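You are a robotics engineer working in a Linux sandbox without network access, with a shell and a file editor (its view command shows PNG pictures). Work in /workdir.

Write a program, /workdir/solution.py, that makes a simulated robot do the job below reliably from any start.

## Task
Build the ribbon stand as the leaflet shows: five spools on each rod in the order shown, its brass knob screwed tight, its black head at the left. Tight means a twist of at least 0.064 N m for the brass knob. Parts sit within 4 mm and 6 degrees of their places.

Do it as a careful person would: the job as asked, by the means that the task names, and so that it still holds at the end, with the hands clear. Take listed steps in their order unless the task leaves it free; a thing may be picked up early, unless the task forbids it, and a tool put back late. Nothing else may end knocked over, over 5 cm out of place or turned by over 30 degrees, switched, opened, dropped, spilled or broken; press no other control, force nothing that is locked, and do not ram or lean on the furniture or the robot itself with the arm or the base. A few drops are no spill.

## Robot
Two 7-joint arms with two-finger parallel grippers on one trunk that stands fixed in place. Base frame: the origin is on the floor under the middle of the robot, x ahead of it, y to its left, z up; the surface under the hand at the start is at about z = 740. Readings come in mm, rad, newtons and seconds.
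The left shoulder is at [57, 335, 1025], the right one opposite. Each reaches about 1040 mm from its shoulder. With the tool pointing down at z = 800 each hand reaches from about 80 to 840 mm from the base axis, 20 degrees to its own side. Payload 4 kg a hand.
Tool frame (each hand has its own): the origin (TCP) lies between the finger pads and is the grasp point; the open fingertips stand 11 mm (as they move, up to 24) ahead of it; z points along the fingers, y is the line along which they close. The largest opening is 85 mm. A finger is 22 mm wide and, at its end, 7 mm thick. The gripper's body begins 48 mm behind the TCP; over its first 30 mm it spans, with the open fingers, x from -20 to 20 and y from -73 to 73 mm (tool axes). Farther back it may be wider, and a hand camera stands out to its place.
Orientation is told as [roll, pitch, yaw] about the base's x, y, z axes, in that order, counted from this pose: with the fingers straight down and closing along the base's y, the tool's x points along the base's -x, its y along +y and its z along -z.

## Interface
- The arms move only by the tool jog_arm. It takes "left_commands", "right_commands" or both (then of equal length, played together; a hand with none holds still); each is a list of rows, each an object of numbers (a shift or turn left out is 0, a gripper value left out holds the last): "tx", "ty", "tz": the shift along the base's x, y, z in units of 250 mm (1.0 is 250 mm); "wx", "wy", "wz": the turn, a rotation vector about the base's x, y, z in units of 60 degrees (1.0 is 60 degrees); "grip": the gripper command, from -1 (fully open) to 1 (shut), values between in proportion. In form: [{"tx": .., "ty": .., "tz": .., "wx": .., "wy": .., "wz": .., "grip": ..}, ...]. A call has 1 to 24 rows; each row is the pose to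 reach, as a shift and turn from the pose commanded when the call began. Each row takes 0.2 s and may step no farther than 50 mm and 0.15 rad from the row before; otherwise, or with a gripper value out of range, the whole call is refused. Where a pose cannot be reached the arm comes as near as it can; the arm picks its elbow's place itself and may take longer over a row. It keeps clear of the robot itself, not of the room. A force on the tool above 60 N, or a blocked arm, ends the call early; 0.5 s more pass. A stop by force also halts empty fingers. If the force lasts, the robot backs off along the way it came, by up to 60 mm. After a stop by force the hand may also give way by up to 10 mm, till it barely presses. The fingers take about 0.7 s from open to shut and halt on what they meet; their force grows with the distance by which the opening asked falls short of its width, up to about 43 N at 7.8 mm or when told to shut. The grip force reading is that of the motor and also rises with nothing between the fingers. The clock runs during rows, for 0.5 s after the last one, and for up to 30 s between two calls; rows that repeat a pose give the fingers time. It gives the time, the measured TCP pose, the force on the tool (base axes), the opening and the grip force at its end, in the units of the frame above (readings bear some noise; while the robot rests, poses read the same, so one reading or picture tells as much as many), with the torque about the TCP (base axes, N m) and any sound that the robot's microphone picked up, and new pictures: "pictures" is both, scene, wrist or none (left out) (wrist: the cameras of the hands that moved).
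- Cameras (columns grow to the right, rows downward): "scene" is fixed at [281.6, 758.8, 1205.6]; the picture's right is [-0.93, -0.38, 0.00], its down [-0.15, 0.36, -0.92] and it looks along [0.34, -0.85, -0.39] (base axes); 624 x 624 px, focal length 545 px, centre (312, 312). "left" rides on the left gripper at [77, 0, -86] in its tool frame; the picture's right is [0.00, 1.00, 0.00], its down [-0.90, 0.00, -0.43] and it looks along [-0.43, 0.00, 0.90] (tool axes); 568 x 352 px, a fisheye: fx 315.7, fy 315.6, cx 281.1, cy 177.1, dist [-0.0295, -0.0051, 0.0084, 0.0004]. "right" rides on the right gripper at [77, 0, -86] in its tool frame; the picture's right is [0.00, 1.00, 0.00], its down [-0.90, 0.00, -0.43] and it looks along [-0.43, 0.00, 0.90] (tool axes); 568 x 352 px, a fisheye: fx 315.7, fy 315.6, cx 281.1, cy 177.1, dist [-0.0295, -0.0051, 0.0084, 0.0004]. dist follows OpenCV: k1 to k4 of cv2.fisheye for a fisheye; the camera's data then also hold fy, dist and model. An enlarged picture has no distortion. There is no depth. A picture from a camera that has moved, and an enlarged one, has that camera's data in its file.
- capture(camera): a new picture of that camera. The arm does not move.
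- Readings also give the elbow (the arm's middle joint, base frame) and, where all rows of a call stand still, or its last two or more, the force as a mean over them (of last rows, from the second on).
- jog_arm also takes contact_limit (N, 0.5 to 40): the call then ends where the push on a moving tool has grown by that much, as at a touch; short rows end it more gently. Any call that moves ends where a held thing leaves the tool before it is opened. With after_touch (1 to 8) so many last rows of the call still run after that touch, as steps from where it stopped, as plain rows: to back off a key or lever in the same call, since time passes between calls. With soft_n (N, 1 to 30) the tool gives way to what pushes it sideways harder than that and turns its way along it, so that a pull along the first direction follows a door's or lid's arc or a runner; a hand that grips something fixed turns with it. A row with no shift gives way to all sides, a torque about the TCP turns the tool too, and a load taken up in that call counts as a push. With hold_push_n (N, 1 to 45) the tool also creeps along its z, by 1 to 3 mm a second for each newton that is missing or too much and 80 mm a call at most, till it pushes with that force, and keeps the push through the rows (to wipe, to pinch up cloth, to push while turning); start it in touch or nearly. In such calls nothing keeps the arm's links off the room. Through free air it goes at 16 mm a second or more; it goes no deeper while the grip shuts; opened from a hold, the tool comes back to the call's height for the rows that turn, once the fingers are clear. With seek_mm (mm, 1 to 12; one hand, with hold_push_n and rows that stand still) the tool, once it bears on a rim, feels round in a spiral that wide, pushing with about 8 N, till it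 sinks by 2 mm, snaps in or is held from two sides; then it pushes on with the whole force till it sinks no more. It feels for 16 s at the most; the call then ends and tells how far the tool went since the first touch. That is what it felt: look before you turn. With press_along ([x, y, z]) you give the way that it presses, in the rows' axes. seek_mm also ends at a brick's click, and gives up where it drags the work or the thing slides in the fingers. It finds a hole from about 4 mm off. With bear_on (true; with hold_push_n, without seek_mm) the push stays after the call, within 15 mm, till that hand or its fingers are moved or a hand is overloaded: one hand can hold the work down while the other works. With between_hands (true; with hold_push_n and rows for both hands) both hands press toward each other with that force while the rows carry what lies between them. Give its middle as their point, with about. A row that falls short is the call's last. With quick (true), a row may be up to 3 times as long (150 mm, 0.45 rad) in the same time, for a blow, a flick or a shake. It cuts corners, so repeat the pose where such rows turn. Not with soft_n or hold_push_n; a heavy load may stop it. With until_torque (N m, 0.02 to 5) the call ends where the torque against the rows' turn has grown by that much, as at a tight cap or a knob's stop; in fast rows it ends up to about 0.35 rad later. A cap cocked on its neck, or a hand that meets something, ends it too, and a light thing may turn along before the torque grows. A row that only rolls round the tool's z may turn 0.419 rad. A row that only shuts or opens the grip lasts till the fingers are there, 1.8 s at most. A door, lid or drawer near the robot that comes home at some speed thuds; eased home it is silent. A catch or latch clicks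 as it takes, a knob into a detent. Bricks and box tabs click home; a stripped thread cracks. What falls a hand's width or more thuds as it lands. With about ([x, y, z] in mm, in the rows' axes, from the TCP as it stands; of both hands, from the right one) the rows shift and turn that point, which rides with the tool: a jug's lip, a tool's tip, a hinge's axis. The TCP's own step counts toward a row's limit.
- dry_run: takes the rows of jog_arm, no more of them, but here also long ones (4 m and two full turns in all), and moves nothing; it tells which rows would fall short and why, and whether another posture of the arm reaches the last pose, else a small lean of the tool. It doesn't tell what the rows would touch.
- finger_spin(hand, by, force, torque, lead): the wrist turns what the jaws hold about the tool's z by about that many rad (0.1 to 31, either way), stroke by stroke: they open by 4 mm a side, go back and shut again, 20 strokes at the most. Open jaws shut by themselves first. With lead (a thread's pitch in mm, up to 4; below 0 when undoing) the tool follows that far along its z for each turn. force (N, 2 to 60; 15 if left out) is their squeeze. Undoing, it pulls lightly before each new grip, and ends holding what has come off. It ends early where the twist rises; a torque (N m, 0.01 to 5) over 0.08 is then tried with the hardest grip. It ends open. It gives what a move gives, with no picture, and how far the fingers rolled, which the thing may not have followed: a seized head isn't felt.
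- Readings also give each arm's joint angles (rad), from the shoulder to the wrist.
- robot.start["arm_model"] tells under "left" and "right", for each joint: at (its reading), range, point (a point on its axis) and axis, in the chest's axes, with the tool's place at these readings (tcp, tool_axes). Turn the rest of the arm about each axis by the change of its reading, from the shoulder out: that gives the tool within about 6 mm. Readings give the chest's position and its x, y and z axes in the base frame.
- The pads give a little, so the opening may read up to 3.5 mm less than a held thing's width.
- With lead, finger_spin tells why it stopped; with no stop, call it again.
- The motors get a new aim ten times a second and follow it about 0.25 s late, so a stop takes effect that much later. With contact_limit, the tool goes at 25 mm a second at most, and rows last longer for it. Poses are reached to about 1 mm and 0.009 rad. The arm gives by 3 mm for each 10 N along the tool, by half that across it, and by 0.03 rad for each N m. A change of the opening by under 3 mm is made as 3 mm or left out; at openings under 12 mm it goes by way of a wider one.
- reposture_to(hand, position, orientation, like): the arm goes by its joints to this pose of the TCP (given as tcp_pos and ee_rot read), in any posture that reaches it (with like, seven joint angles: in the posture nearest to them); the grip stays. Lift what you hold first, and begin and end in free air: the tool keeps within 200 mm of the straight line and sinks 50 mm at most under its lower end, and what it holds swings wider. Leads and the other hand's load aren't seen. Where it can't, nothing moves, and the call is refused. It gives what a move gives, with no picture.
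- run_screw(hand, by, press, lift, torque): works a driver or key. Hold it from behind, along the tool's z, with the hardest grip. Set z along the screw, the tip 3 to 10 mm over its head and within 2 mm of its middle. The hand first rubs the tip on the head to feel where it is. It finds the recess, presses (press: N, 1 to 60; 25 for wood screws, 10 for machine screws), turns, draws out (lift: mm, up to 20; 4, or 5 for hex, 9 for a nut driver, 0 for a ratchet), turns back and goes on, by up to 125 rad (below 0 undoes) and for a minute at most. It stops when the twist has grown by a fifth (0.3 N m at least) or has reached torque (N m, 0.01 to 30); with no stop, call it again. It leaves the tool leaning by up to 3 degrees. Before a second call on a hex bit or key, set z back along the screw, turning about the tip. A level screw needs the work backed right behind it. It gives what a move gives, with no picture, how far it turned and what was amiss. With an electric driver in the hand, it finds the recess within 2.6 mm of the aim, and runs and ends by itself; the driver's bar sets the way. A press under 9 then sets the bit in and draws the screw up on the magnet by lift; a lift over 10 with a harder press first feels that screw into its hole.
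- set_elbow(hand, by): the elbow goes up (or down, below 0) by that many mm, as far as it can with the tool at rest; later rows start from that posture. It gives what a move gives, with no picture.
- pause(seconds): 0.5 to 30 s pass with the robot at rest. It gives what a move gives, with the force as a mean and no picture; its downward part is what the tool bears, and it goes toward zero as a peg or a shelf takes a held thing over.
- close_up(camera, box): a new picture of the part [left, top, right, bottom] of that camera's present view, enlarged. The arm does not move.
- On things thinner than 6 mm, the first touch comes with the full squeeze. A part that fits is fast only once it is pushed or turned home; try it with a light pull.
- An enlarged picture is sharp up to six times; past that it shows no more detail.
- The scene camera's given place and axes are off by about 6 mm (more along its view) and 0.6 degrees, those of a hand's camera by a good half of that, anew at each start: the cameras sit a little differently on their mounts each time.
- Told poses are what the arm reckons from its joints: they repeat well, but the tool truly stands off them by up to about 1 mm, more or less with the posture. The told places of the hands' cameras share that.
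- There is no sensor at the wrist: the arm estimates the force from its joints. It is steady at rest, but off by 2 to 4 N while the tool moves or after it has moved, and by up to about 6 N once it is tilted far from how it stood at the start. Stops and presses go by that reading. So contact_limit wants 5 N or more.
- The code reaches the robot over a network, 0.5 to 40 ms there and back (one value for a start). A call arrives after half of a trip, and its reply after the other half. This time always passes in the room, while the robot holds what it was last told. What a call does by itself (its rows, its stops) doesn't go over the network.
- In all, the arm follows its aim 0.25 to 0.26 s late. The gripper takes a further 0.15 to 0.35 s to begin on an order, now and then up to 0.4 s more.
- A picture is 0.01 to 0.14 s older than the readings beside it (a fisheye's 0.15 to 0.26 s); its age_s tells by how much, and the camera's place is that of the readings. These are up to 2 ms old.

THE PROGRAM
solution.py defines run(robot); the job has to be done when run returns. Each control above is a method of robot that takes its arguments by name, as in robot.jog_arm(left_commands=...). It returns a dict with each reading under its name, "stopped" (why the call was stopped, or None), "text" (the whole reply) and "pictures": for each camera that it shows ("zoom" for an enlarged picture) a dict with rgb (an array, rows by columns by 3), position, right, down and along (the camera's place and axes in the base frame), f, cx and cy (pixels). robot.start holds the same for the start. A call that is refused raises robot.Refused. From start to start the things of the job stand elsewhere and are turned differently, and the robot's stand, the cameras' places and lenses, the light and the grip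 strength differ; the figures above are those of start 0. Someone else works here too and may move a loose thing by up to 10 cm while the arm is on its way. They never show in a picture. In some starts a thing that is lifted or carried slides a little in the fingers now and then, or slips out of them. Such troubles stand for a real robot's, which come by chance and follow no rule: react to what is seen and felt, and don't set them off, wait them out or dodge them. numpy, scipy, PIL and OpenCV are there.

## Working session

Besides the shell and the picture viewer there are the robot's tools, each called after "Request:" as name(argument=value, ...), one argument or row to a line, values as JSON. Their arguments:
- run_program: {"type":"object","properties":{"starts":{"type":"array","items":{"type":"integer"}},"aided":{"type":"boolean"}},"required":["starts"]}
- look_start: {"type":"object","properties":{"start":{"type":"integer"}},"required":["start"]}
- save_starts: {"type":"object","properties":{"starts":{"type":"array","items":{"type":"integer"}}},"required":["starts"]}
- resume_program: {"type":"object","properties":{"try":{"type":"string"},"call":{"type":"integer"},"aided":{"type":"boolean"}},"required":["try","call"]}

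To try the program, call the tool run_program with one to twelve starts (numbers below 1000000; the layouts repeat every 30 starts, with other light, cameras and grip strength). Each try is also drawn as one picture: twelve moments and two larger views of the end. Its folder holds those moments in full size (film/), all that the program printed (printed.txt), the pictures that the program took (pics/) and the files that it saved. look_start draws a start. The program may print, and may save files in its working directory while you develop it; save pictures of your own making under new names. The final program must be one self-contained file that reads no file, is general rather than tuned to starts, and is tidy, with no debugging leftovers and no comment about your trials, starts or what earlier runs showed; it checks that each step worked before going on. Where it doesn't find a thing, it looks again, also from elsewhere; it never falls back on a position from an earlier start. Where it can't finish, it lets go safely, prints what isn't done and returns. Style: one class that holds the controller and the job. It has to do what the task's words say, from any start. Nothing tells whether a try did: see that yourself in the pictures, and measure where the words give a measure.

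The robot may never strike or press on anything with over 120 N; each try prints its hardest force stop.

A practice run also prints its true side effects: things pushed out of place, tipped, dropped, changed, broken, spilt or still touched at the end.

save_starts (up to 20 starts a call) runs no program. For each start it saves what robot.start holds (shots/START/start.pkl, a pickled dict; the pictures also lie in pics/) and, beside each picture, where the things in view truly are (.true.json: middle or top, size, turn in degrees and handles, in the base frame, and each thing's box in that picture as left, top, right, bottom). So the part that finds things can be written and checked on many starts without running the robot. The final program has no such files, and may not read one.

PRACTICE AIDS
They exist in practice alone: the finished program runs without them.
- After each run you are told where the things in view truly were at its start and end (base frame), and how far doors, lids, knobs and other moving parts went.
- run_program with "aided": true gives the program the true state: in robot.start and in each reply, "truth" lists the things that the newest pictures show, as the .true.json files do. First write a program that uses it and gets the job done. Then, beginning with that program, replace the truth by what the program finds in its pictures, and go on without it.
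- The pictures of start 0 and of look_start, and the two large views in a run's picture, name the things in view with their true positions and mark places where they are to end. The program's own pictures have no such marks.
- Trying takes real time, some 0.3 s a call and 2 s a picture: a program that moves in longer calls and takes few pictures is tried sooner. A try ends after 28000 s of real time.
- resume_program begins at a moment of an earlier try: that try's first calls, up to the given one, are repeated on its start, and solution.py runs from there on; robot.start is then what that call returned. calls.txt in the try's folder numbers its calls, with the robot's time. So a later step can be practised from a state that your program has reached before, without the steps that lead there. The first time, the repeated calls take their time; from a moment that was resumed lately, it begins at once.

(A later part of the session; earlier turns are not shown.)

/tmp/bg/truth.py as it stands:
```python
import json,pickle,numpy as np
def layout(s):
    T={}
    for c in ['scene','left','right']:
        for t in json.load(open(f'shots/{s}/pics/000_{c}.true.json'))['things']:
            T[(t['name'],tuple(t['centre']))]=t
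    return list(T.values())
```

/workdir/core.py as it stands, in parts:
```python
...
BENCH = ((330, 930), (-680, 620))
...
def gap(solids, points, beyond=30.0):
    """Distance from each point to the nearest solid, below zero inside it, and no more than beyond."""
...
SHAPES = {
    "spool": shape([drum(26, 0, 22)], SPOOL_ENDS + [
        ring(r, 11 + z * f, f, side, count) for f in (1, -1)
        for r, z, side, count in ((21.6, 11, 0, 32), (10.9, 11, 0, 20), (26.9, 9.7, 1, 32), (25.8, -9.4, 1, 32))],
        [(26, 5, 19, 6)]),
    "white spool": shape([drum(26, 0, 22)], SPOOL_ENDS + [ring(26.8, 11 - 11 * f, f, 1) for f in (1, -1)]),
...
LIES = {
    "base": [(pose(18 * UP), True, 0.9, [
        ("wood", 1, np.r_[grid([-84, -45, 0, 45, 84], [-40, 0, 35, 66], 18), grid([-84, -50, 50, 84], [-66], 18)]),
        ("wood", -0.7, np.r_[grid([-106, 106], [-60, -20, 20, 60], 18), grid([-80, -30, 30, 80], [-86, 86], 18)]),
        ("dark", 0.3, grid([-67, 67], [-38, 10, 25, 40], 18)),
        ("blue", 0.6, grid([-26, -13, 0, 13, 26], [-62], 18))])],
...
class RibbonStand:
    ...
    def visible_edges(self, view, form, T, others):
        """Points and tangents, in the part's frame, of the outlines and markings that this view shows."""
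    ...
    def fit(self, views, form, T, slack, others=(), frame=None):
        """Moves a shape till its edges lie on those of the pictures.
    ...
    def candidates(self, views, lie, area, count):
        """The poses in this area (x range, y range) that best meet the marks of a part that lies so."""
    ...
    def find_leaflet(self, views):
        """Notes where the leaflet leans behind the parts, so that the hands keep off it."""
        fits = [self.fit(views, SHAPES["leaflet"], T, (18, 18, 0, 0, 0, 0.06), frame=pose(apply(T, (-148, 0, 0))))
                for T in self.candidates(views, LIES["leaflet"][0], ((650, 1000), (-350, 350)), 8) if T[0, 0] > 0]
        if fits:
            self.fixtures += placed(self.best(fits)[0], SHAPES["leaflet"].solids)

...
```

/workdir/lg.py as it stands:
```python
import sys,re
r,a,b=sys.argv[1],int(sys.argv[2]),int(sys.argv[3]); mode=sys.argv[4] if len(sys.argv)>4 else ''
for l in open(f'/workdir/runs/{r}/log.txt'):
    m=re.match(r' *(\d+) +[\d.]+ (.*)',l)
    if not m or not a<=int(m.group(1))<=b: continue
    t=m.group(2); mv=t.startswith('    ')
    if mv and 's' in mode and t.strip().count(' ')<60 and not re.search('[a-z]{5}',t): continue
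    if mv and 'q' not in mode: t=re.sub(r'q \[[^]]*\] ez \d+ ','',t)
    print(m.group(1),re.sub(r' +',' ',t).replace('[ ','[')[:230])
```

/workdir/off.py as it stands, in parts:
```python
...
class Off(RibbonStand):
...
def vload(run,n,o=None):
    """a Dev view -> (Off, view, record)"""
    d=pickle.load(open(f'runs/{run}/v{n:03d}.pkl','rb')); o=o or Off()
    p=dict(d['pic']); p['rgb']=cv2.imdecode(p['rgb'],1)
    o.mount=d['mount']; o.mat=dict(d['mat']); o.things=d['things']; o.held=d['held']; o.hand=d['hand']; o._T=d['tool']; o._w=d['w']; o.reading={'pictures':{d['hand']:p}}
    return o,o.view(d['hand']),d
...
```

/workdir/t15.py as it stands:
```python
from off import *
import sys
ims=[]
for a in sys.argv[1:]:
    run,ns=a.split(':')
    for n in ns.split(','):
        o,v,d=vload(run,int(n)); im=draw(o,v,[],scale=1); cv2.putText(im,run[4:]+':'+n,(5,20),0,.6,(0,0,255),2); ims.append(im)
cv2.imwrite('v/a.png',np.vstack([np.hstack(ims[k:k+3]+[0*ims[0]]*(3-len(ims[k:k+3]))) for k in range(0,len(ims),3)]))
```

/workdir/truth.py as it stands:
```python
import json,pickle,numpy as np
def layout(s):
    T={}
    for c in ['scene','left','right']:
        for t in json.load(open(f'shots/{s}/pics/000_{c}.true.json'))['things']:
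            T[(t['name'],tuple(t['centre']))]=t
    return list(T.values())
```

```bash
cd /workdir && python3 lg.py 026_start2 116 190 | cut -c1-190
```

```text
116  r n12 err [-0.4 -0.2 0.4] [5 0 -2] p [498 -238 1020] F [-1.7, -0.2, -0.5] Tz -0.22 w 72.5 
117  r n10 err [-0.6 -0.1 0.1] [-3 6 3] p [449 -570 1020] F [-0.6, -0.2, -0.2] Tz 0.07 w 72.5 
118  l n12 err [-0.2 -0.1 -0.4] [0 -3 -2] p [581 320 853] F [-1.7, 3.2, -0.2] Tz -0.1 w 45.0 
119  l n4 err [-0.1 0.4 0.4] [1 3 0] p [581 320 812] F [-0.8, -0.6, 1.9] Tz 0.03 w 45.0 
119  confirm v35 knob +0 share0 0.91 max 0.91 [-0.2 -0.3 0. ] TRUTH [-22.8 135.8 0. ] yaw -50.0 51.0 tilt 0.0 0
120  l n5 err [-0.2 -0.3 0.3] [-2 -4 0] p [581 320 767] F [-1.5, 0.5, -0.1] Tz 0.21 w 45.0 
121  l n1 err [0. 0. 0.1] [1 -1 0] p [581 320 767] F [-1.5, 0.3, -0.1] Tz 0.21 w 27.6 
122  l n4 err [0. 0. -0.2] [-1 1 0] p [581 320 812] F [0.0, 2.0, -0.4] Tz 0.06 w 27.6 
123  l n12 err [-0.2 0.4 -0.3] [-2 7 0] p [470 153 938] F [-0.6, 1.5, 1.3] Tz -0.02 w 27.6 
124  l n3 err [0.1 -0. 0.3] [3 -4 0] p [471 153 939] F [-1.6, 1.3, -0.3] Tz -0.07 w 27.6 
124  refit v36 knob 1.1 share0 0.83 max 0.92 [0.1 0.3 -1.1] [0 20 0] TRUTH [-132.8 -31.4 172.4] yaw -0.0 51.0 tilt 1.4 0
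124  confirm v36 front rod +5 share0 0.76 max 0.76 [-0.2 0.8 0. ] TRUTH [0.4 -0.3 0. ] yaw 0.0 -124.0 tilt 0.0 0
124 > lower . 14 5
125  l n2 err [0.5 0.1 0.2] [-2 1 0] p [511 154 939] F [-1.9, 0.3, -0.9] Tz -0.01 w 27.6 
126  l n2 err [-0.2 -0.5 -0.5] [-2 0 0] p [510 154 926] F [-3.2, 0.2, 0.2] Tz 0.04 w 27.6 
127  l n3 err [0.9 0.2 4.1] [-2 -2 0] p [511 154 916] F [-1.4, 0.2, 1.3] Tz 0.13 w 27.6 stopped in row 3 (left hand): the force on the tool changed by as much as was asked; the commanded pos
127 < lower 4.1
127 > wind . 8
128  l n14 err [-0.5 0.2 -0.7] [-5 -1 4] p [511 154 916] F [-1.4, 0.9, 6.0] Tz -0.05 w 27.6 
129  l n1 err [-0.3 -0.3 -2.7] [0 2 0] p [510 154 917] F [-2.4, 0.7, 0.1] Tz -0.1 w 27.6 
129 < wind 6.0
130  l n3 err [0.1 0. -0.1] [0 0 0] p [511 154 917] F [-2.7, 0.8, 0.3] Tz -0.1 w 27.6 
131  l n3 err [-0.2 0.1 0.1] [0 -2 0] p [510 154 926] F [-0.4, 1.4, -1.5] Tz -0.02 w 27.6 
132  l n3 err [0.2 0.2 -0.6] [0 0 0] p [511 154 917] F [-0.4, 0.5, -1.7] Tz 0.06 w 27.6 
132  hangs [0.046 0.355]
133  l n1 err [-0.4 -0.7 0. ] [0 0 0] p [510 154 917] F [-1.4, 0.1, 2.0] Tz -0.13 w 45.3 
134  l n5 err [0.3 0.6 0.4] [0 0 0] p [511 154 962] F [0.7, 0.4, -0.5] Tz -0.15 w 45.3 
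134  confirm v39 knob +0 share0 0.86 max 0.86 [-0.4 -1.1 0. ] TRUTH [-94. -31.5 148. ] yaw 0.0 51.0 tilt 0.0 0
134 > tighten front rod
135  l p [511 154 962] F [-0.4, 1.5, 0.2] Tz -0.19 w 45.3 left hand out of reach, approached as far as the arm can: row 1
136  l n12 err [0.4 -0.2 0.3] [5 1 -2] p [511 154 958] F [0.2, 1.3, 0.8] Tz 0.11 w 45.3 
136  confirm v40 front rod +6 share0 0.71 max 0.71 [-0.1 -1.4 0. ] TRUTH [0.3 -0.7 0. ] yaw -120.0 -125.0 tilt 0.0 0
137  l n5 err [-0.4 0.3 -0.9] [-3 4 -2] p [510 153 917] F [-1.6, 2.1, 1.5] Tz -0.02 w 45.3 
138  l n20 err [0.2 0.2 0.9] [-2 -1 7] p [510 152 919] F [-0.5, 1.2, -0.3] Tz -0.03 w 45.3 
139  l n1 err [-0.3 -0.4 -0.2] [0 0 -3] p [510 152 919] F [-1.6, 1.1, 0.1] Tz -0.07 w 27.3 
139 > wind . 15
140  l n23 err [1.8 -0.3 -2.1] [-2 -9 1] p [512 152 916] F [-3.1, 2.2, 15.9] Tz 0.15 w 27.3 
141  l n1 err [-1.6 0.3 -8. ] [1 5 0] p [510 152 916] F [2.4, 1.5, 3.1] Tz 0.35 w 27.3 
141 < wind 15.9
142  l n1 err [-0.1 -0.1 0. ] [0 0 0] p [510 152 916] F [1.0, 0.3, 2.7] Tz 0.19 w 38.1 
143  l n23 err [-0.3 0.2 -0.4] [2 1 -2] p [510 152 918] F [-1.2, 0.1, 1.3] Tz -0.01 w 38.1 
144  l n1 err [0.1 0.1 0.1] [0 0 2] p [510 153 918] F [-1.2, -0.5, 1.7] Tz -0.08 w 27.6 
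144 > wind . 15
145  l n23 err [1.7 -0.3 -2.9] [-1 -5 -4] p [512 152 915] F [-1.7, 2.9, 11.6] Tz 0.03 w 27.3 
146  l n1 err [-1.6 0.4 -8.2] [1 7 1] p [510 152 915] F [-1.2, 0.8, 1.1] Tz 0.04 w 27.3 
146 < wind 11.6
147  l n1 err [0. 0. 0.1] [0 0 0] p [510 152 915] F [-1.3, 1.0, 1.0] Tz 0.04 w 38.1 
148  l n23 err [-0.4 -0.1 -0.1] [-1 2 0] p [510 152 918] F [-2.5, 0.2, -0.5] Tz -0.02 w 38.1 
149  l n1 err [0.9 -0.1 0.3] [0 0 0] p [511 152 918] F [0.8, -0.4, 1.3] Tz -0.07 w 27.6 
149 > wind . 15
150  l n23 err [1.8 -0.7 -2.5] [0 -12 3] p [512 152 916] F [0.3, 3.5, 13.1] Tz 0.04 w 27.6 
151  l n1 err [-1.7 0.6 -8.4] [-1 5 0] p [510 152 915] F [0.5, 2.1, -0.5] Tz 0.11 w 27.6 
151 < wind 13.1
152  l n1 err [-0.3 0.1 -0.1] [4 10 0] p [510 152 915] F [-0.8, 2.0, 1.0] Tz 0.07 w 38.4 
153  l n23 err [-0.2 0.1 0.2] [-4 0 -5] p [510 152 918] F [-1.4, 1.7, -1.0] Tz 0.04 w 38.4 
154  l n1 err [-0.1 0. 0.1] [0 0 1] p [510 152 918] F [-2.3, 1.9, -1.4] Tz 0.0 w 27.6 
154 > wind . 15
155  l n23 err [2.1 -1. -3.9] [1 -5 1] p [512 151 914] F [-0.8, 3.6, 15.4] Tz -0.09 w 27.6 
156  l n1 err [-2.1 0.4 -7.8] [-1 5 0] p [510 152 915] F [1.5, 1.4, 1.3] Tz -0.02 w 27.6 
156 < wind 15.4
157  l n1 err [0. 0. -0.1] [0 0 0] p [510 152 914] F [0.6, 1.7, 1.7] Tz -0.05 w 38.4 
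158  l n23 err [-0.2 0.3 -0.2] [2 -2 7] p [510 153 918] F [-2.8, 1.9, 0.5] Tz -0.02 w 38.4 
159  l n1 err [-0.1 0. -0.1] [0 0 -9] p [510 153 918] F [-2.4, 1.8, 0.5] Tz -0.03 w 27.6 
159 > wind . 15
160  l n23 err [1.9 0. -2.8] [-6 -6 3] p [512 152 915] F [-0.4, 1.6, 15.4] Tz -0.08 w 27.6 
161  l n1 err [-1.2 0.2 -8.2] [3 4 -4] p [511 152 915] F [-0.2, 2.2, 1.2] Tz -0.16 w 27.6 
161 < wind 15.4
162  l n1 err [-0.1 0. 0. ] [0 0 0] p [511 152 915] F [-0.9, 2.1, 0.9] Tz -0.17 w 38.4 
163  l n23 err [-0.2 0.3 -0.6] [0 0 4] p [510 153 917] F [-0.6, 1.8, -0.6] Tz 0.01 w 38.4 
164  l n1 err [0.1 -0.2 0.2] [-1 2 0] p [510 152 918] F [-0.7, 1.6, 0.2] Tz -0.01 w 27.3 
164 > wind . 15
165  l n23 err [1.3 -0.7 -3. ] [-2 -9 1] p [512 152 915] F [-0.4, 0.5, 13.9] Tz 0.05 w 27.3 
166  l n1 err [-1.6 0.2 -7.9] [0 6 0] p [510 152 915] F [-0.3, -0.7, -0.3] Tz 0.06 w 27.3 
166 < wind 13.9
167  l n1 err [0. -0.1 -0.1] [3 10 0] p [510 152 915] F [-2.9, -0.7, 0.1] Tz -0.01 w 38.1 
168  l n23 err [-0.2 0.8 -0.5] [-2 -2 -1] p [510 153 918] F [-2.6, 1.9, 0.6] Tz 0.04 w 38.1 
169  l n1 err [0. 0. 0.4] [0 0 0] p [510 153 918] F [-1.7, 1.8, 0.6] Tz -0.05 w 27.6 
169 > wind . 15
170  l n23 err [2.3 -2. -3.8] [-2 -12 3] p [513 150 914] F [-1.6, 0.1, 16.1] Tz 0.0 w 27.3 
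171  l n1 err [-1.5 1. -8. ] [0 7 -3] p [511 151 914] F [-0.2, 0.0, 2.2] Tz -0.1 w 27.3 
171 < wind 16.1
172  l n1 err [-0.2 0. -1.2] [2 9 -1] p [511 151 913] F [-2.8, 0.5, 0.5] Tz -0.08 w 38.1 
173  l n23 err [-0.5 0.1 -0.1] [-8 -1 0] p [510 152 918] F [-1.5, 3.0, 0.0] Tz 0.05 w 38.1 
174  l n1 err [0.2 0.2 0.3] [0 0 0] p [510 153 918] F [-0.5, 2.1, 1.1] Tz 0.01 w 27.6 
174 > wind . 15
175  l n23 err [2.5 -0.7 -3.5] [1 -9 -1] p [513 152 914] F [-0.8, 1.2, 11.6] Tz 0.04 w 27.6 
176  l n1 err [-2. 0.6 -8. ] [3 16 -1] p [511 152 915] F [1.6, 1.4, 1.4] Tz 0.04 w 27.6 
176 < wind 11.6
177  l n1 err [-0.2 0. 0. ] [0 0 0] p [511 152 915] F [0.7, 0.9, -0.1] Tz 0.04 w 38.4 
178  l n23 err [0.1 0.6 -0.6] [-5 -1 0] p [510 153 917] F [-0.7, 3.8, 1.1] Tz 0.23 w 38.4 
179  l n1 err [-0.4 -0.4 0.1] [0 0 0] p [510 152 918] F [-0.5, 3.7, 0.9] Tz 0.16 w 27.6 
179 > wind . 15
180  l n23 err [2. -1.2 -3. ] [-3 -10 5] p [512 151 915] F [-2.0, 1.3, 15.7] Tz 0.23 w 27.6 
181  l n1 err [-1.4 1.5 -8.2] [0 11 -4] p [511 153 915] F [-1.0, -0.2, -1.7] Tz 0.1 w 27.6 
181 < wind 15.7
182  l n1 err [-0.5 -0.1 -0.1] [0 0 0] p [510 152 915] F [-3.2, 0.3, -0.2] Tz 0.06 w 38.4 
183  l n1 err [0. 0. 0.] [0 0 0] p [510 152 915] F [-3.2, 0.5, 0.0] Tz 0.06 w 45.3 
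184  l n5 err [-0.1 -0.2 -0.2] [0 0 0] p [510 152 955] F [-2.6, 0.7, 1.4] Tz 0.04 w 45.3 
185  l n15 err [0.2 0.3 0.1] [2 -1 2] p [510 153 958] F [-1.8, 2.1, 1.1] Tz 0.03 w 45.3 
185  fit v41 edges 256 share 0.96 d [2.6 0.1 -1.2] [0 0 0] z 143.8
185 > mount_on base front rod . .
185 > take front rod right cost 0.64 tilt 70
186  l n12 err [-0.5 0.4 -0.5] [-7 0 -4] p [450 543 1020] F [-1.8, 0.3, -0.3] Tz -0.01 w 45.3 
187  l n2 err [0.2 0. 0.6] [5 2 -4] p [450 570 1021] F [-2.5, 1.1, 1.3] Tz 0.21 w 45.3 
188  r n12 err [0.1 -1.2 0.6] [-3 -1 -3] p [506 -102 1020] F [-1.5, 0.4, 0.6] Tz -0.22 w 72.5 
189  r n14 err [-0.1 0.5 -0.1] [-2 -1 6] p [532 101 849] F [-1.8, 1.1, 0.4] Tz -0.32 w 72.5 
189  confirm v43 front rod +6 share0 0.82 max 0.82 [0.4 -1.2 0. ] TRUTH [0.3 -1.8 0. ] yaw 110.0 -75.0 tilt 0.0 0
190  r n6 err [-0.2 1. -0.5] [7 -3 0] p [514 148 830] F [-0.5, 0.0, 1.3] Tz 0.07 w 72.5 
```

```bash
cd /workdir && python3 lg.py 026_start13 135 222 | cut -c1-170
```

```text
135  l n12 err [-0.4 0. -0.2] [1 -1 1] p [532 84 962] F [0.4, -0.1, -1.1] Tz 0.02 w 27.6 
136  l n11 err [0.4 0. 0.1] [-7 3 4] p [537 48 938] F [0.2, -0.6, -2.2] Tz 0.01 w 27.6 
136  refit v37 knob 0.8 share0 0.88 max 0.91 [0.8 -0.2 0. ] [0 1 0] TRUTH [0.4 0.8 0.1] yaw 50.2 -126.0 tilt 0.3 1
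136  confirm v37 front rod +5 share0 0.67 max 0.67 [1.1 0. 0. ] TRUTH [0.4 0.7 0. ] yaw 0.0 -55.0 tilt 0.0 0
136 > lower . 14 5
137  l n2 err [-0.5 -0.7 0.3] [8 -4 -3] p [563 77 938] F [1.1, -0.8, -2.0] Tz 0.02 w 27.6 
138  l n2 err [-0. 1.1 -0.3] [-5 1 -3] p [563 79 927] F [1.3, -1.0, -0.9] Tz 0.01 w 27.6 
139  l n3 err [0.7 -0.7 2.9] [-3 2 5] p [564 77 916] F [0.0, -0.8, 2.5] Tz 0.02 w 27.6 
139 < lower 2.9
139 > wind . 8
140  l n18 err [1.1 -1. -1.5] [-2 0 2] p [565 76 914] F [-0.9, -0.1, 7.4] Tz 0.02 w 27.6 
141  l n1 err [-1.3 1. -4. ] [-3 -3 0] p [564 77 915] F [0.1, -1.2, 0.0] Tz -0.01 w 27.6 
141 < wind 7.4
142  l n3 err [-0.1 0.4 -0.1] [0 2 1] p [564 78 915] F [-0.1, -1.4, 0.7] Tz 0.01 w 27.6 
143  l n3 err [-0.2 -0.4 -1.6] [4 3 0] p [563 77 921] F [-0.8, 0.5, -3.4] Tz -0.06 w 27.6 
144  l n2 err [0. 0.4 -0.2] [3 3 2] p [564 78 915] F [-1.3, 0.1, -2.0] Tz 0.03 w 27.6 
144  hangs [0.149 0.299]
145  l n1 err [0.1 0. 0.2] [0 0 -9] p [564 78 915] F [-1.1, 0.2, -0.6] Tz 0.03 w 45.3 
146  l n5 err [-0.2 -0.3 -0.2] [-2 -1 0] p [564 78 960] F [0.3, -0.4, -1.7] Tz -0.13 w 45.3 
146  confirm v40 knob +0 share0 0.91 max 0.91 [0.3 -0.5 0. ] TRUTH [-0.3 0.3 0. ] yaw 0.0 8.0 tilt 0.0 0
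146 > tighten front rod
147  l p [564 78 960] F [0.2, -0.3, -1.2] Tz -0.06 w 45.3 left hand out of reach, approached as far as the arm can: row 1
148  l n12 err [0. -0.1 0.3] [1 -6 2] p [564 78 960] F [0.2, -0.5, -1.2] Tz -0.02 w 45.3 
149  l n12 err [0.8 0.3 -0.4] [-6 4 4] p [564 79 959] F [0.7, 0.0, -0.8] Tz 0.02 w 45.3 
150  l n6 err [-0.5 0.3 0.7] [0 -4 -6] p [563 79 959] F [0.4, 0.2, -0.4] Tz -0.01 w 45.3 
150  confirm v41 front rod +6 share0 0.75 max 0.75 [0.6 -0.4 0. ] TRUTH [0. 0.4 0. ] yaw 0.0 -56.0 tilt 0.0 0
151  l n5 err [-0. 0.1 -0.5] [2 -2 4] p [564 78 918] F [1.1, -0.4, -0.1] Tz 0.04 w 45.3 
152  l n11 err [0.3 0.1 -0.3] [-4 -3 2] p [564 78 918] F [1.0, -0.7, -0.8] Tz 0.0 w 45.3 
153  l n1 err [-0.3 -0.2 0.7] [0 0 0] p [564 78 918] F [0.6, -0.3, -0.6] Tz 0.05 w 27.6 
153 > wind . 15
154  l n23 err [1.2 -1.9 -10.5] [-6 -7 2] p [565 76 908] F [-0.4, -0.1, 13.5] Tz 0.02 w 27.6 
155  l n1 err [-0.5 0.5 -8. ] [2 6 -2] p [565 77 908] F [0.3, -0.9, 2.4] Tz 0.02 w 27.6 
155 < wind 13.5
156  l n1 err [-0.5 0.4 -3.1] [10 2 0] p [564 77 905] F [0.0, -0.9, -0.5] Tz 0.02 w 38.1 
157  l n23 err [-0.3 0.2 0.1] [3 4 0] p [564 79 918] F [-0.8, -0.2, -0.7] Tz -0.07 w 38.1 
158  l n1 err [0. 0.2 -0.1] [-1 1 0] p [564 79 918] F [-0.7, -0.1, -0.7] Tz -0.06 w 27.6 
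158 > wind . 15
159  l n23 err [0.9 -1.7 -9. ] [-4 -12 -4] p [565 77 909] F [-2.0, 0.3, 12.6] Tz -0.05 w 27.3 
160  l n1 err [-0.9 0.7 -8.1] [0 7 0] p [564 77 909] F [0.2, -0.9, 1.1] Tz -0.11 w 27.3 
160 < wind 12.6
161  l n1 err [-0.7 1. -2.3] [0 0 0] p [563 78 907] F [-0.6, -0.5, -1.4] Tz -0.16 w 38.1 
162  l n23 err [0.1 -0.1 -0.3] [2 -7 4] p [564 78 918] F [0.3, -0.6, -0.4] Tz 0.02 w 38.1 
163  l n1 err [0.1 0.1 0. ] [0 0 0] p [564 78 918] F [0.3, -0.6, -0.3] Tz 0.02 w 27.6 
163 > wind . 15
164  l n23 err [2. -1.8 -10.2] [-6 -7 2] p [566 77 908] F [-0.9, 1.3, 14.8] Tz -0.08 w 27.3 
165  l n1 err [-1.2 0.5 -8.1] [0 5 -2] p [565 77 908] F [1.0, 0.7, 3.7] Tz -0.1 w 27.3 
165 < wind 14.8
166  l n1 err [0. -0.1 0. ] [2 -2 0] p [565 77 908] F [0.5, 0.9, -0.4] Tz -0.1 w 38.1 
167  l n23 err [-0.5 1.8 -2.6] [7 -2 4] p [564 80 915] F [-0.4, -0.4, -0.2] Tz 0.03 w 38.1 
168  l n1 err [0.1 0.2 -0.3] [-1 2 0] p [564 80 915] F [-0.4, -0.4, -0.2] Tz 0.06 w 27.6 
168 > wind . 15
169  l n23 err [1.7 -2. -11.3] [-4 -9 -4] p [566 76 907] F [-0.4, -0.1, 14.8] Tz -0.03 w 27.3 
170  l n1 err [-1. 0.5 -8.4] [0 6 -1] p [565 77 907] F [0.9, -1.0, 2.8] Tz -0.03 w 27.3 
170 < wind 14.8
171  l n1 err [-0.7 1.1 -2.3] [9 4 -2] p [564 78 904] F [0.8, -1.1, -0.9] Tz 0.04 w 38.1 
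172  l n23 err [-0.4 -0.2 -0.2] [1 3 4] p [564 78 918] F [1.2, -0.4, -0.9] Tz 0.04 w 38.1 
173  l n1 err [0. 0. 0.] [0 0 -1] p [564 78 918] F [1.1, -0.1, -0.5] Tz 0.04 w 27.6 
173 > wind . 15
174  l n23 err [2.1 -1.2 -9.9] [-8 -15 0] p [566 77 908] F [-0.6, 0.1, 14.5] Tz -0.07 w 27.3 
175  l n1 err [-1.2 0.7 -8.1] [1 9 -2] p [565 78 908] F [0.8, -1.0, 3.1] Tz -0.01 w 27.3 
175 < wind 14.5
176  l n1 err [-0.7 0.8 -2.2] [9 2 0] p [564 79 906] F [1.0, -0.6, 0.4] Tz -0.01 w 38.1 
177  l n23 err [0.2 0.1 0.5] [3 2 4] p [564 78 918] F [1.0, -0.1, -0.6] Tz -0.01 w 38.1 
178  l n1 err [0.3 0.3 0. ] [-1 2 0] p [564 79 918] F [1.1, 0.1, -0.7] Tz 0.0 w 27.6 
178 > wind . 15
179  l n23 err [1. -2.2 -8.9] [-4 -14 1] p [565 76 909] F [-0.1, 0.3, 14.6] Tz 0.04 w 27.3 
180  l n1 err [-0.7 0.4 -8.1] [0 5 -1] p [564 77 909] F [1.6, -0.9, 2.8] Tz 0.05 w 27.3 
180 < wind 14.6
181  l n1 err [0. -0.1 0. ] [0 0 0] p [564 76 909] F [1.1, -0.4, -1.1] Tz 0.06 w 38.1 
182  l n23 err [-0.6 1.5 -2.2] [7 -2 2] p [563 80 916] F [-0.4, 0.3, -2.0] Tz 0.04 w 38.1 
183  l n1 err [-0.1 -0.2 -0.1] [0 0 -1] p [563 80 916] F [-0.1, 0.0, -2.0] Tz 0.06 w 27.6 
183 > wind . 15
184  l n23 err [1.9 -1.2 -15.5] [-8 -11 3] p [566 77 902] F [1.8, -0.4, 12.0] Tz -0.01 w 27.6 
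185  l n1 err [-0.9 0.6 -7.9] [1 7 -3] p [565 78 903] F [2.1, -0.6, 2.3] Tz -0.01 w 27.6 
185 < wind 12.0
186  l n1 err [-1.2 0.6 -2.1] [6 10 0] p [564 78 901] F [1.1, -0.3, 0.0] Tz 0.0 w 38.1 
187  l n23 err [0.3 0.2 0.1] [-9 1 0] p [564 79 918] F [1.0, -0.7, -0.1] Tz 0.02 w 38.1 
188  l n1 err [0.4 -0.1 0.4] [1 -1 0] p [565 78 918] F [1.0, 0.0, -0.5] Tz 0.03 w 27.6 
188 > wind . 15
189  l n23 err [1.5 -2.3 -16.7] [-2 -7 2] p [566 76 901] F [0.9, -1.1, 15.3] Tz 0.13 w 27.3 
190  l n1 err [-1.2 0.8 -7.8] [-2 3 -8] p [564 77 902] F [1.5, -1.9, 3.4] Tz -0.02 w 27.3 
190 < wind 15.3
191  l n1 err [-0.3 0.6 -1.2] [7 4 6] p [564 78 901] F [0.2, -0.5, 2.9] Tz -0.04 w 38.1 
192  l n1 err [-0.3 0.6 -1. ] [-2 2 0] p [564 78 900] F [0.5, -0.2, 2.1] Tz 0.01 w 45.3 
193  l n5 err [-0.3 0.1 -1.1] [0 0 0] p [564 78 938] F [-0.1, 0.3, -0.4] Tz -0.01 w 45.3 
194  l n15 err [0.1 -0.1 -0.4] [-1 -2 -1] p [564 78 958] F [0.6, -0.8, -0.3] Tz 0.01 w 45.3 
194  fit v42 edges 256 share 0.53 d [4.1 -1.6 0.9] [0 0 0] z 145.9
194 SETBACK the knob doesn't screw down
194 > tighten front rod
195  l n7 err [-0. -0.2 0.1] [-1 -4 -2] p [564 78 958] F [0.3, -0.5, -0.9] Tz -0.03 w 45.3 
195  confirm v44 front rod +6 share0 0.44 max 0.74 [8.1 -1.3 0. ] TRUTH [2.2 1.1 0. ] yaw 0.0 -87.0 tilt 0.0 0
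196  l n5 err [0.2 0.5 -0.1] [-2 2 2] p [572 78 918] F [1.0, -0.8, 0.1] Tz 0.08 w 45.3 
197  l n11 err [-0.1 -0.4 0.2] [1 3 -1] p [572 77 918] F [0.6, -0.3, -1.0] Tz 0.0 w 45.3 
198  l n1 err [-0.1 0.3 -0.1] [-3 -2 0] p [572 77 918] F [0.6, -0.9, -0.5] Tz 0.0 w 27.3 
198 > wind . 15
199  l n23 err [2.6 -2. -15.9] [-8 -13 7] p [575 75 902] F [-0.5, -0.6, 13.5] Tz 0.07 w 27.3 
200  l n1 err [-2.1 1.4 -8. ] [-1 7 -2] p [573 76 902] F [-0.2, -1.1, 2.0] Tz 0.02 w 27.3 
200 < wind 13.5
201  l n1 err [-0.2 0.6 -2. ] [9 2 -1] p [572 77 900] F [-0.6, -0.6, 0.4] Tz -0.02 w 38.1 
202  l n23 err [-0.2 0.4 0.3] [1 3 -1] p [572 78 918] F [-0.3, -1.5, 0.1] Tz 0.03 w 38.1 
203  l n1 err [0. -0.4 -0.5] [-1 1 -6] p [572 77 918] F [-0.3, -0.9, -0.4] Tz 0.08 w 27.6 
203 > wind . 15
204  l n23 err [2.5 -1.5 -16.4] [-1 -9 10] p [575 76 902] F [0.1, -0.1, 14.7] Tz 0.14 w 27.3 
205  l n1 err [-1.3 0.3 -8.1] [0 5 -5] p [573 76 902] F [1.2, -1.9, 3.2] Tz -0.02 w 27.3 
205 < wind 14.7
206  l n1 err [0.1 0.1 0. ] [0 0 0] p [574 76 902] F [0.4, -0.7, -0.8] Tz 0.0 w 38.1 
207  l n23 err [-1.4 1.3 -3.5] [5 1 1] p [571 78 914] F [-0.3, 0.5, -0.3] Tz 0.05 w 38.1 
208  l n1 err [-0.2 -0.4 0.3] [0 0 0] p [571 78 915] F [-0.4, 0.6, 0.4] Tz 0.05 w 27.6 
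208 > wind . 15
209  l n23 err [3. -2.6 -16.4] [-9 -10 3] p [575 74 902] F [0.9, -1.3, 14.1] Tz 0.05 w 27.3 
210  l n1 err [-0.9 1.2 -7.9] [1 4 -1] p [574 76 902] F [2.1, -1.7, 3.9] Tz 0.07 w 27.3 
210 < wind 14.1
211  l n1 err [0.1 0.1 -0.1] [-1 0 0] p [574 76 902] F [1.1, -0.1, -0.6] Tz 0.09 w 38.1 
212  l n23 err [-1.8 2. -3.8] [13 -11 -6] p [570 79 914] F [0.9, 0.4, -0.6] Tz -0.02 w 38.1 
213  l n1 err [-0.1 -0.2 0. ] [0 0 0] p [570 79 914] F [0.6, 0.4, -0.6] Tz -0.01 w 27.6 
213 > wind . 15
214  l n23 err [2.8 -1. -13.7] [-6 -16 7] p [575 76 904] F [1.0, 1.4, 13.0] Tz 0.04 w 27.3 
215  l n1 err [-1.6 0.4 -8. ] [1 11 -2] p [573 76 904] F [1.3, 0.3, 3.2] Tz -0.02 w 27.3 
215 < wind 13.0
216  l n1 err [0.1 0.2 0. ] [-2 0 0] p [574 77 904] F [0.3, 0.3, -1.2] Tz -0.02 w 38.1 
217  l n23 err [-1.4 -0.3 -2.9] [8 -4 -3] p [571 77 915] F [0.6, 0.1, -0.6] Tz 0.03 w 38.1 heard: thud
218  l n1 err [0. 0.3 0.3] [0 4 0] p [571 77 915] F [0.6, -0.3, -0.1] Tz -0.03 w 0.0 
218  lose front rod [572. 77. 740.]
219  l n1 err [0. 0. 0.] [0 0 0] p [571 77 915] F [0.6, -0.4, -0.1] Tz -0.03 w 45.3 
220  l n4 err [-0.2 0.3 0. ] [0 0 0] p [571 77 955] F [0.1, -1.7, -1.3] Tz -0.03 w 45.3 
220 SETBACK the fingers missed the front rod
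220 > look_at .
221  l p [571 77 955] F [0.5, -1.0, -0.8] Tz -0.06 w 45.3 left hand out of reach, approached as far as the arm can: row 1
222  l n12 err [0.1 -0.2 -0.2] [-2 -4 0] p [566 83 970] F [0.2, -0.8, -0.8] Tz 0.03 w 85.2 
```

```bash
cd /workdir && grep -l "left the tool" runs/*/log.txt runs/*/printed.txt runs/*/calls.txt 2>/dev/null; grep -h "detect" runs/026_start16/log.txt | head -3; python3 lg.py 026_start13 43 52 s | grep -v " err "; python3 lg.py 026_start16 129 140 s| grep -v " err "; python3 lg.py 026_start9 12 26 s| grep -v " err "; cat t1.py
```

```text
runs/018_start12/log.txt
runs/025_start2/log.txt
runs/009_start7/printed.txt
   4   14.1 detect [('base', [672, -90, 758], 1.0), ('panel', [715, 99, 762], 1.0), ('rod', [581, 96, 740], 1.0), ('knob', [860, -217, 740], 1.0), ('panel', [743, 152, 762], 1.0), ('rod', [417, 89, 740], 1.0), ('knob', [529, 205, 740], 1.0), ('red', [736, -353, 740], 1.0), ('orange', [748, -266, 740], 1.0), ('yellow', [485, -311, 740], 1.0), ('green', [628, -251, 740], 1.0), ('teal', [432, -409, 740], 1.0), ('black', [621, -373, 740], 1.0), ('blue', [504, -157, 740], 1.0), ('purple', [629, 334, 740], 1.0), ('pink', [528, -492, 740], 1.0), ('white', [634, -467, 740], 1.0)]
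 143  326.5 detect [('teal', [449, -492, 740], 1.0)]
 143  326.5 detect []
45  lose red [779. -347. 740.]
45  confirm v17 red +0 share0 0.02 max 0.03 
45 SETBACK the red isn't where it was
45 > look_at .
49  r p [696 -247 970] F [1.0, 2.5, 0.5] Tz -0.31 w 85.2 right hand out of reach, approached as far as the arm can: row 1
50 detect [('red', [856, -408, 740], 1.0)]
50 detect []
50 > mount_on front rod red . .
50 > take red right cost 0.90 tilt 42
52  confirm v21 red +0 share0 0.91 max 0.91 [-0.3 1. 0. ] TRUTH [-1. 0.6 0. ] yaw -40.0 -100.0 tilt 0.0 0
132  lose teal [432. -409. 740.]
132  confirm v35 teal +0 share0 0.00 max 0.00 
132 SETBACK the teal isn't where it was
132 > look_at .
14 < lower 0.0
16  lose panel [465. 25. 758.]
16  confirm v10 panel +0 share0 0.64 max 0.64 
16 SETBACK the panel isn't where it was
16 > look_at .
20  l p [475 42 971] F [2.0, -0.4, -0.3] Tz 0.05 w 85.1 left hand out of reach, approached as far as the arm can: row 1
21 detect [('panel', [466, 24, 758], 1.0)]
21 detect []
21 > mount_on base panel . .
21 > mount_on base panel . .
21 > take panel left cost 0.43 tilt 0
23  confirm v13 panel +0 share0 0.91 max 0.91 [-0.2 -0.2 0. ] TRUTH [-0.4 -0.7 0.5] yaw -76.4 -76.0 tilt 0.0 0
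from off import *
import sys
for n in [0,1,2,3,4,5,6,8,9,10,13,14]:
    o,V=survey(n); t0=time.time(); o.calibrate(V); t1=time.time(); o.detect(V)
    tru=[(t['name'],)+truthT(t) for t in layout(n)]; out=[]
    for t in o.things:
        if t.T is None: out.append('!!'+t.name); continue
        d=min([(apart(t.T,U),nm,kk,U) for nm,kk,U in tru if kk==t.kind and (kk!='spool' or nm.split()[0]==t.name)]+[(999,)],key=lambda e:e[0])
        out.append('%s%.1f(%.2f)'%(t.name[:2],d[0],o.fit(V,shape_of(t),t.T,(1,1,0,0,0,0))[1]))
    print(n,round(t1-t0,1),round(time.time()-t1,1),' '.join(out))
```

```bash
cd /workdir && grep -B6 -A3 "left the tool" runs/018_start12/log.txt | cut -c1-260; echo; grep -B6 -A3 "left the tool" runs/025_start2/log.txt | cut -c1-260; echo; python3 lg.py 026_start16 132 146 | cut -c1-150; for r in runs/0{18,19,20,21,22,23,24,25,26}_*; do echo $r $(grep -c "> take" $r/log.txt); done
```

```text
  80  194.9 > take knob left cost 0.56 tilt 0
  81  198.6     l n15 err [0.2 0.2 0.4] [-1  3 -3] p [513 356 812] q [ 0.   0.6  0.2  1.8 -0.1  0.7 -0.2] ez 1361 F [0.0, 1.2, 1.4] Tz 0.0 w 45.2 left joints allow a turn about the tool's z of: [4.363, -3.665]
  81  198.6   fit v29 edges 128 share 0.66 d [ 0.2 -0.9  0.3] [0 0 0]
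  81  198.6   TRUTH knob est-true [33.5 51.   0.3] yaw 20.0 7.0 tilt 0.0 0
  82  200.8     l n5 err [-0.2 -0.2 -0.3] [-2  5 -3] p [513 355 772] q [ 0.   0.7  0.1  1.8 -0.2  0.6 -0.1] ez 1340 F [-1.5, 0.9, 1.5] Tz 0.03 w 45.2 left joints allow a turn about the tool's z of: [4.363, -3.665]
  83  202.4     l n1 err [-0.1 -0.2  0. ] [0 1 7] p [513 355 772] q [ 0.   0.7  0.1  1.8 -0.2  0.6 -0.1] ez 1340 F [-1.9, 1.1, 1.1] Tz 0.02 w 27.6 left joints allow a turn about the tool's z of: [4.363, -3.665]
  84  203.6     l n3 err [0.4 0.6 0.2] [ 0 -4  0] p [514 355 812] q [ 0.   0.6  0.2  1.8 -0.1  0.7 -0.2] ez 1361 F [-1.7, 0.4, -0.3] Tz -0.11 w 0.0 left joints allow a turn about the tool's z of: [4.363, -3.665] | stopped in row 3 (left hand): the held thing l
  84  203.6 SETBACK the knob slipped out of the fingers
  84  203.6 Traceback (most recent call last):
  File "solution.py", line 1064, in run

  92  257.4 DROP panel from [726. 151. 823.] -> [752.0, 270.0, 815.0] tilt 0 views [32, 33, 34]
  92  257.4 > take panel left cost 0.92 tilt 50
  93  260.8     l n13 err [ 0.2 -0.6 -0.2] [5 0 2] p [724 258 891] q [ 0.2  0.7 -0.2  1.7 -1.4 -0.7  1. ] ez 1335 F [-3.8, 1.9, 1.1] Tz -0.22 w 29.4 
  93  260.8   confirm v35 panel +0 share0 0.91 max 0.91 [-0.3 -0.6  0. ] TRUTH [ 0.1 -0.4  0.5] yaw -67.7 -68.0 tilt 0.0 0
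  94  264.5     l n6 err [-0.2 -0.5  0.4] [-4  2  2] p [766 275 853] q [ 0.2  0.9 -0.2  1.6 -1.4 -0.6  0.9] ez 1300 F [-5.6, 1.3, 0.5] Tz -0.32 w 29.4 
  95  265.8     l n1 err [-0.1  0.1  0.1] [1 0 2] p [766 275 854] q [ 0.2  0.9 -0.2  1.6 -1.4 -0.6  0.9] ez 1300 F [-5.9, 1.4, 0.4] Tz -0.31 w 9.3 
  96  267.4     l n4 err [ 0.4 -0.4 -0.1] [-1  0 -2] p [766 274 898] q [ 0.2  0.8 -0.2  1.6 -1.5 -0.6  1.1] ez 1324 F [-5.4, 0.6, 0.9] Tz -0.06 w 0.0 stopped in row 4 (left hand): the held thing left the tool; the commanded pose is now the measured one
  96  267.4   lose panel [753. 269. 762.]
  96  267.4 SETBACK the panel slipped out of the fingers
  96  267.4 Traceback (most recent call last):

132  r n3 err [-0.8 0.2 0.3] [-7 1 7] p [431 -449 806] F [2.7, 1.4, -0.2] Tz 0.16 w 71.9 
132  lose teal [432. -409. 740.]
132  confirm v35 teal +0 share0 0.00 max 0.00 
132 SETBACK the teal isn't where it was
132 > look_at .
133  r n12 err [0.5 -0. 0.6] [-2 -3 0] p [333 -387 969] F [0.8, 1.6, -0.4] Tz 0.13 w 85.2 
134  r n12 err [0.1 0.5 -0.4] [0 -3 -2] p [252 -371 966] F [0.3, 0.5, 1.5] Tz 0.14 w 85.2 
135  r n12 err [0.1 -0.1 0.2] [2 -1 -1] p [376 -312 970] F [-0.1, -2.1, 1.2] Tz -0.24 w 85.2 
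136  r n6 err [-0.7 0.1 0.1] [-3 2 0] p [408 -281 970] F [0.0, -1.1, 1.3] Tz -0.21 w 85.2 
137  r n12 err [1. -0.8 0.4] [0 -3 2] p [318 -363 966] F [1.4, 0.3, 1.9] Tz -0.1 w 85.2 
138  r n12 err [-0.7 0.7 -1. ] [-6 -1 3] p [289 -417 967] F [1.3, 1.9, 0.9] Tz 0.13 w 85.2 
139  r n10 err [0.6 -0.2 0.6] [3 6 0] p [367 -522 971] F [1.9, 1.8, 0.3] Tz -0.09 w 85.2 
140  r n12 err [-0.3 -0.4 -0.2] [0 -1 2] p [347 -447 970] F [1.2, 2.0, 1.1] Tz 0.13 w 85.2 
141  r n12 err [0. 0.1 -0.2] [0 -1 1] p [373 -416 970] F [1.0, 1.7, 0.3] Tz 0.07 w 85.2 
142  r n12 err [0.1 0.4 0.7] [-3 -2 0] p [451 -402 971] F [1.5, 0.6, -0.3] Tz 0.15 w 85.2 
143  r n3 err [0.1 -0. -0.1] [4 2 1] p [451 -402 970] F [-0.3, 0.4, 0.4] Tz 0.01 w 85.2 
143 detect [('teal', [449, -492, 740], 1.0)]
143 detect []
143 > mount_on front rod teal . .
143 > take teal right cost 1.77 tilt 42
144  r n12 err [-0.8 0.2 -0.6] [-1 -1 2] p [484 -472 805] F [2.3, 2.3, 2.5] Tz -0.02 w 71.9 
144  confirm v39 teal +0 share0 0.94 max 0.94 [0.5 0.8 0. ] TRUTH [0.7 1.6 0. ] yaw -150.0 -159.0 tilt 0.0 0
145  r n6 err [0.3 -0.3 0.1] [-1 -1 0] p [454 -490 765] F [2.2, 0.1, 2.3] Tz 0.1 w 71.9 
146  r n1 err [-0.1 0.1 -0.1] [0 0 0] p [453 -490 765] F [1.8, 0.2, 2.1] Tz 0.12 w 53.3 
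runs/018_start0 2
runs/018_start10 1
runs/018_start12 8
runs/018_start7 3
runs/019_start14 0
runs/019_start7 0
runs/020_start1 8
runs/020_start10 16
runs/020_start12 8
runs/020_start7 10
runs/021_start13 1
runs/021_start17 2
runs/021_start18 2
runs/022_start0 1
runs/022_start2 1
runs/022_start6 1
runs/023_start10 0
runs/024_start0 8
runs/024_start12 16
runs/024_start16 10
runs/024_start7 17
runs/025_start10 8
runs/025_start13 8
runs/025_start2 8
runs/025_start4 6
runs/026_start13 9
runs/026_start16 17
runs/026_start2 16
runs/026_start9 8
```

```bash
cd /workdir && cat > t22.py <<'E'
from off import *
import sys
run=sys.argv[1]
o=None; V=[]
for n in range(8):
    o,v,d=vload(run,n,o); V.append(v)
o,v,d=vload(run,9,o); o.held=None
print([ (t['name'],t['centre']) for t in layout(int(run.split('start')[1])) if 'knob' in t['name']])
o.things=Off().things
o.find_leaflet(V); print(o.fixtures[0][0][:3,3])
for T in o.candidates(V,LIES['knob'][0],BENCH,16):
    U,sh=o.fit(V,SHAPES['knob'],T,(6,6,0,0,0,0))
    n=[len(o.visible_edges(v,SHAPES['knob'],U,())) for v in V]
    print(T[:3,3],round(sh,2),n,gap(o.fixtures,U[None,:3,3]+(0,0,14),200.))
E
python3 t22.py 026_start16; python3 t15.py 026_start16:2,3,4,5,6,7
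```

```text
[('brass knob', [529.0, 203.0, 754.0])]
[955.82 -34.81 851.  ]
[530. 202. 740.] 0.85 [55, 66, 41, 0, 57, 66, 32, 66] [200.]
[542. 272. 740.] 0.85 [57, 60, 56, 0, 57, 67, 39, 42] [200.]
[ 852. -214.  740.] 0.6 [72, 66, 0, 61, 67, 57, 0, 0] [-10.93]
[ 920. -550.  740.] 0.24 [9, 72, 0, 70, 0, 65, 0, 0] [200.]
[ 728. -364.  740.] 0.48 [63, 63, 0, 60, 0, 57, 0, 0] [160.71]
[ 490. -322.  740.] 0.51 [0, 57, 0, 58, 49, 58, 0, 57] [200.]
[ 750. -276.  740.] 0.61 [72, 62, 0, 59, 57, 53, 41, 0] [99.07]
[ 624. -480.  740.] 0.43 [0, 63, 0, 61, 0, 60, 0, 61] [200.]
[ 648. -470.  740.] 0.4 [0, 65, 0, 61, 0, 59, 0, 60] [200.]
[ 628. -448.  740.] 0.43 [0, 63, 0, 61, 0, 59, 0, 60] [200.]
[ 532. -454.  740.] 0.21 [0, 61, 0, 61, 0, 61, 0, 59] [200.]
[ 708. -178.  740.] 0.32 [70, 61, 0, 57, 65, 32, 66, 0] [134.]
[ 748. -348.  740.] 0.52 [72, 64, 0, 60, 0, 57, 0, 0] [145.21]
[808. 618. 740.] 0.31 [72, 0, 70, 0, 66, 0, 0, 0] [200.]
[750. -26. 740.] 0.29 [67, 65, 0, 0, 60, 57, 0, 0] [98.14]
[ 592. -148.  740.] 0.34 [66, 58, 0, 32, 63, 55, 63, 52] [200.]
```

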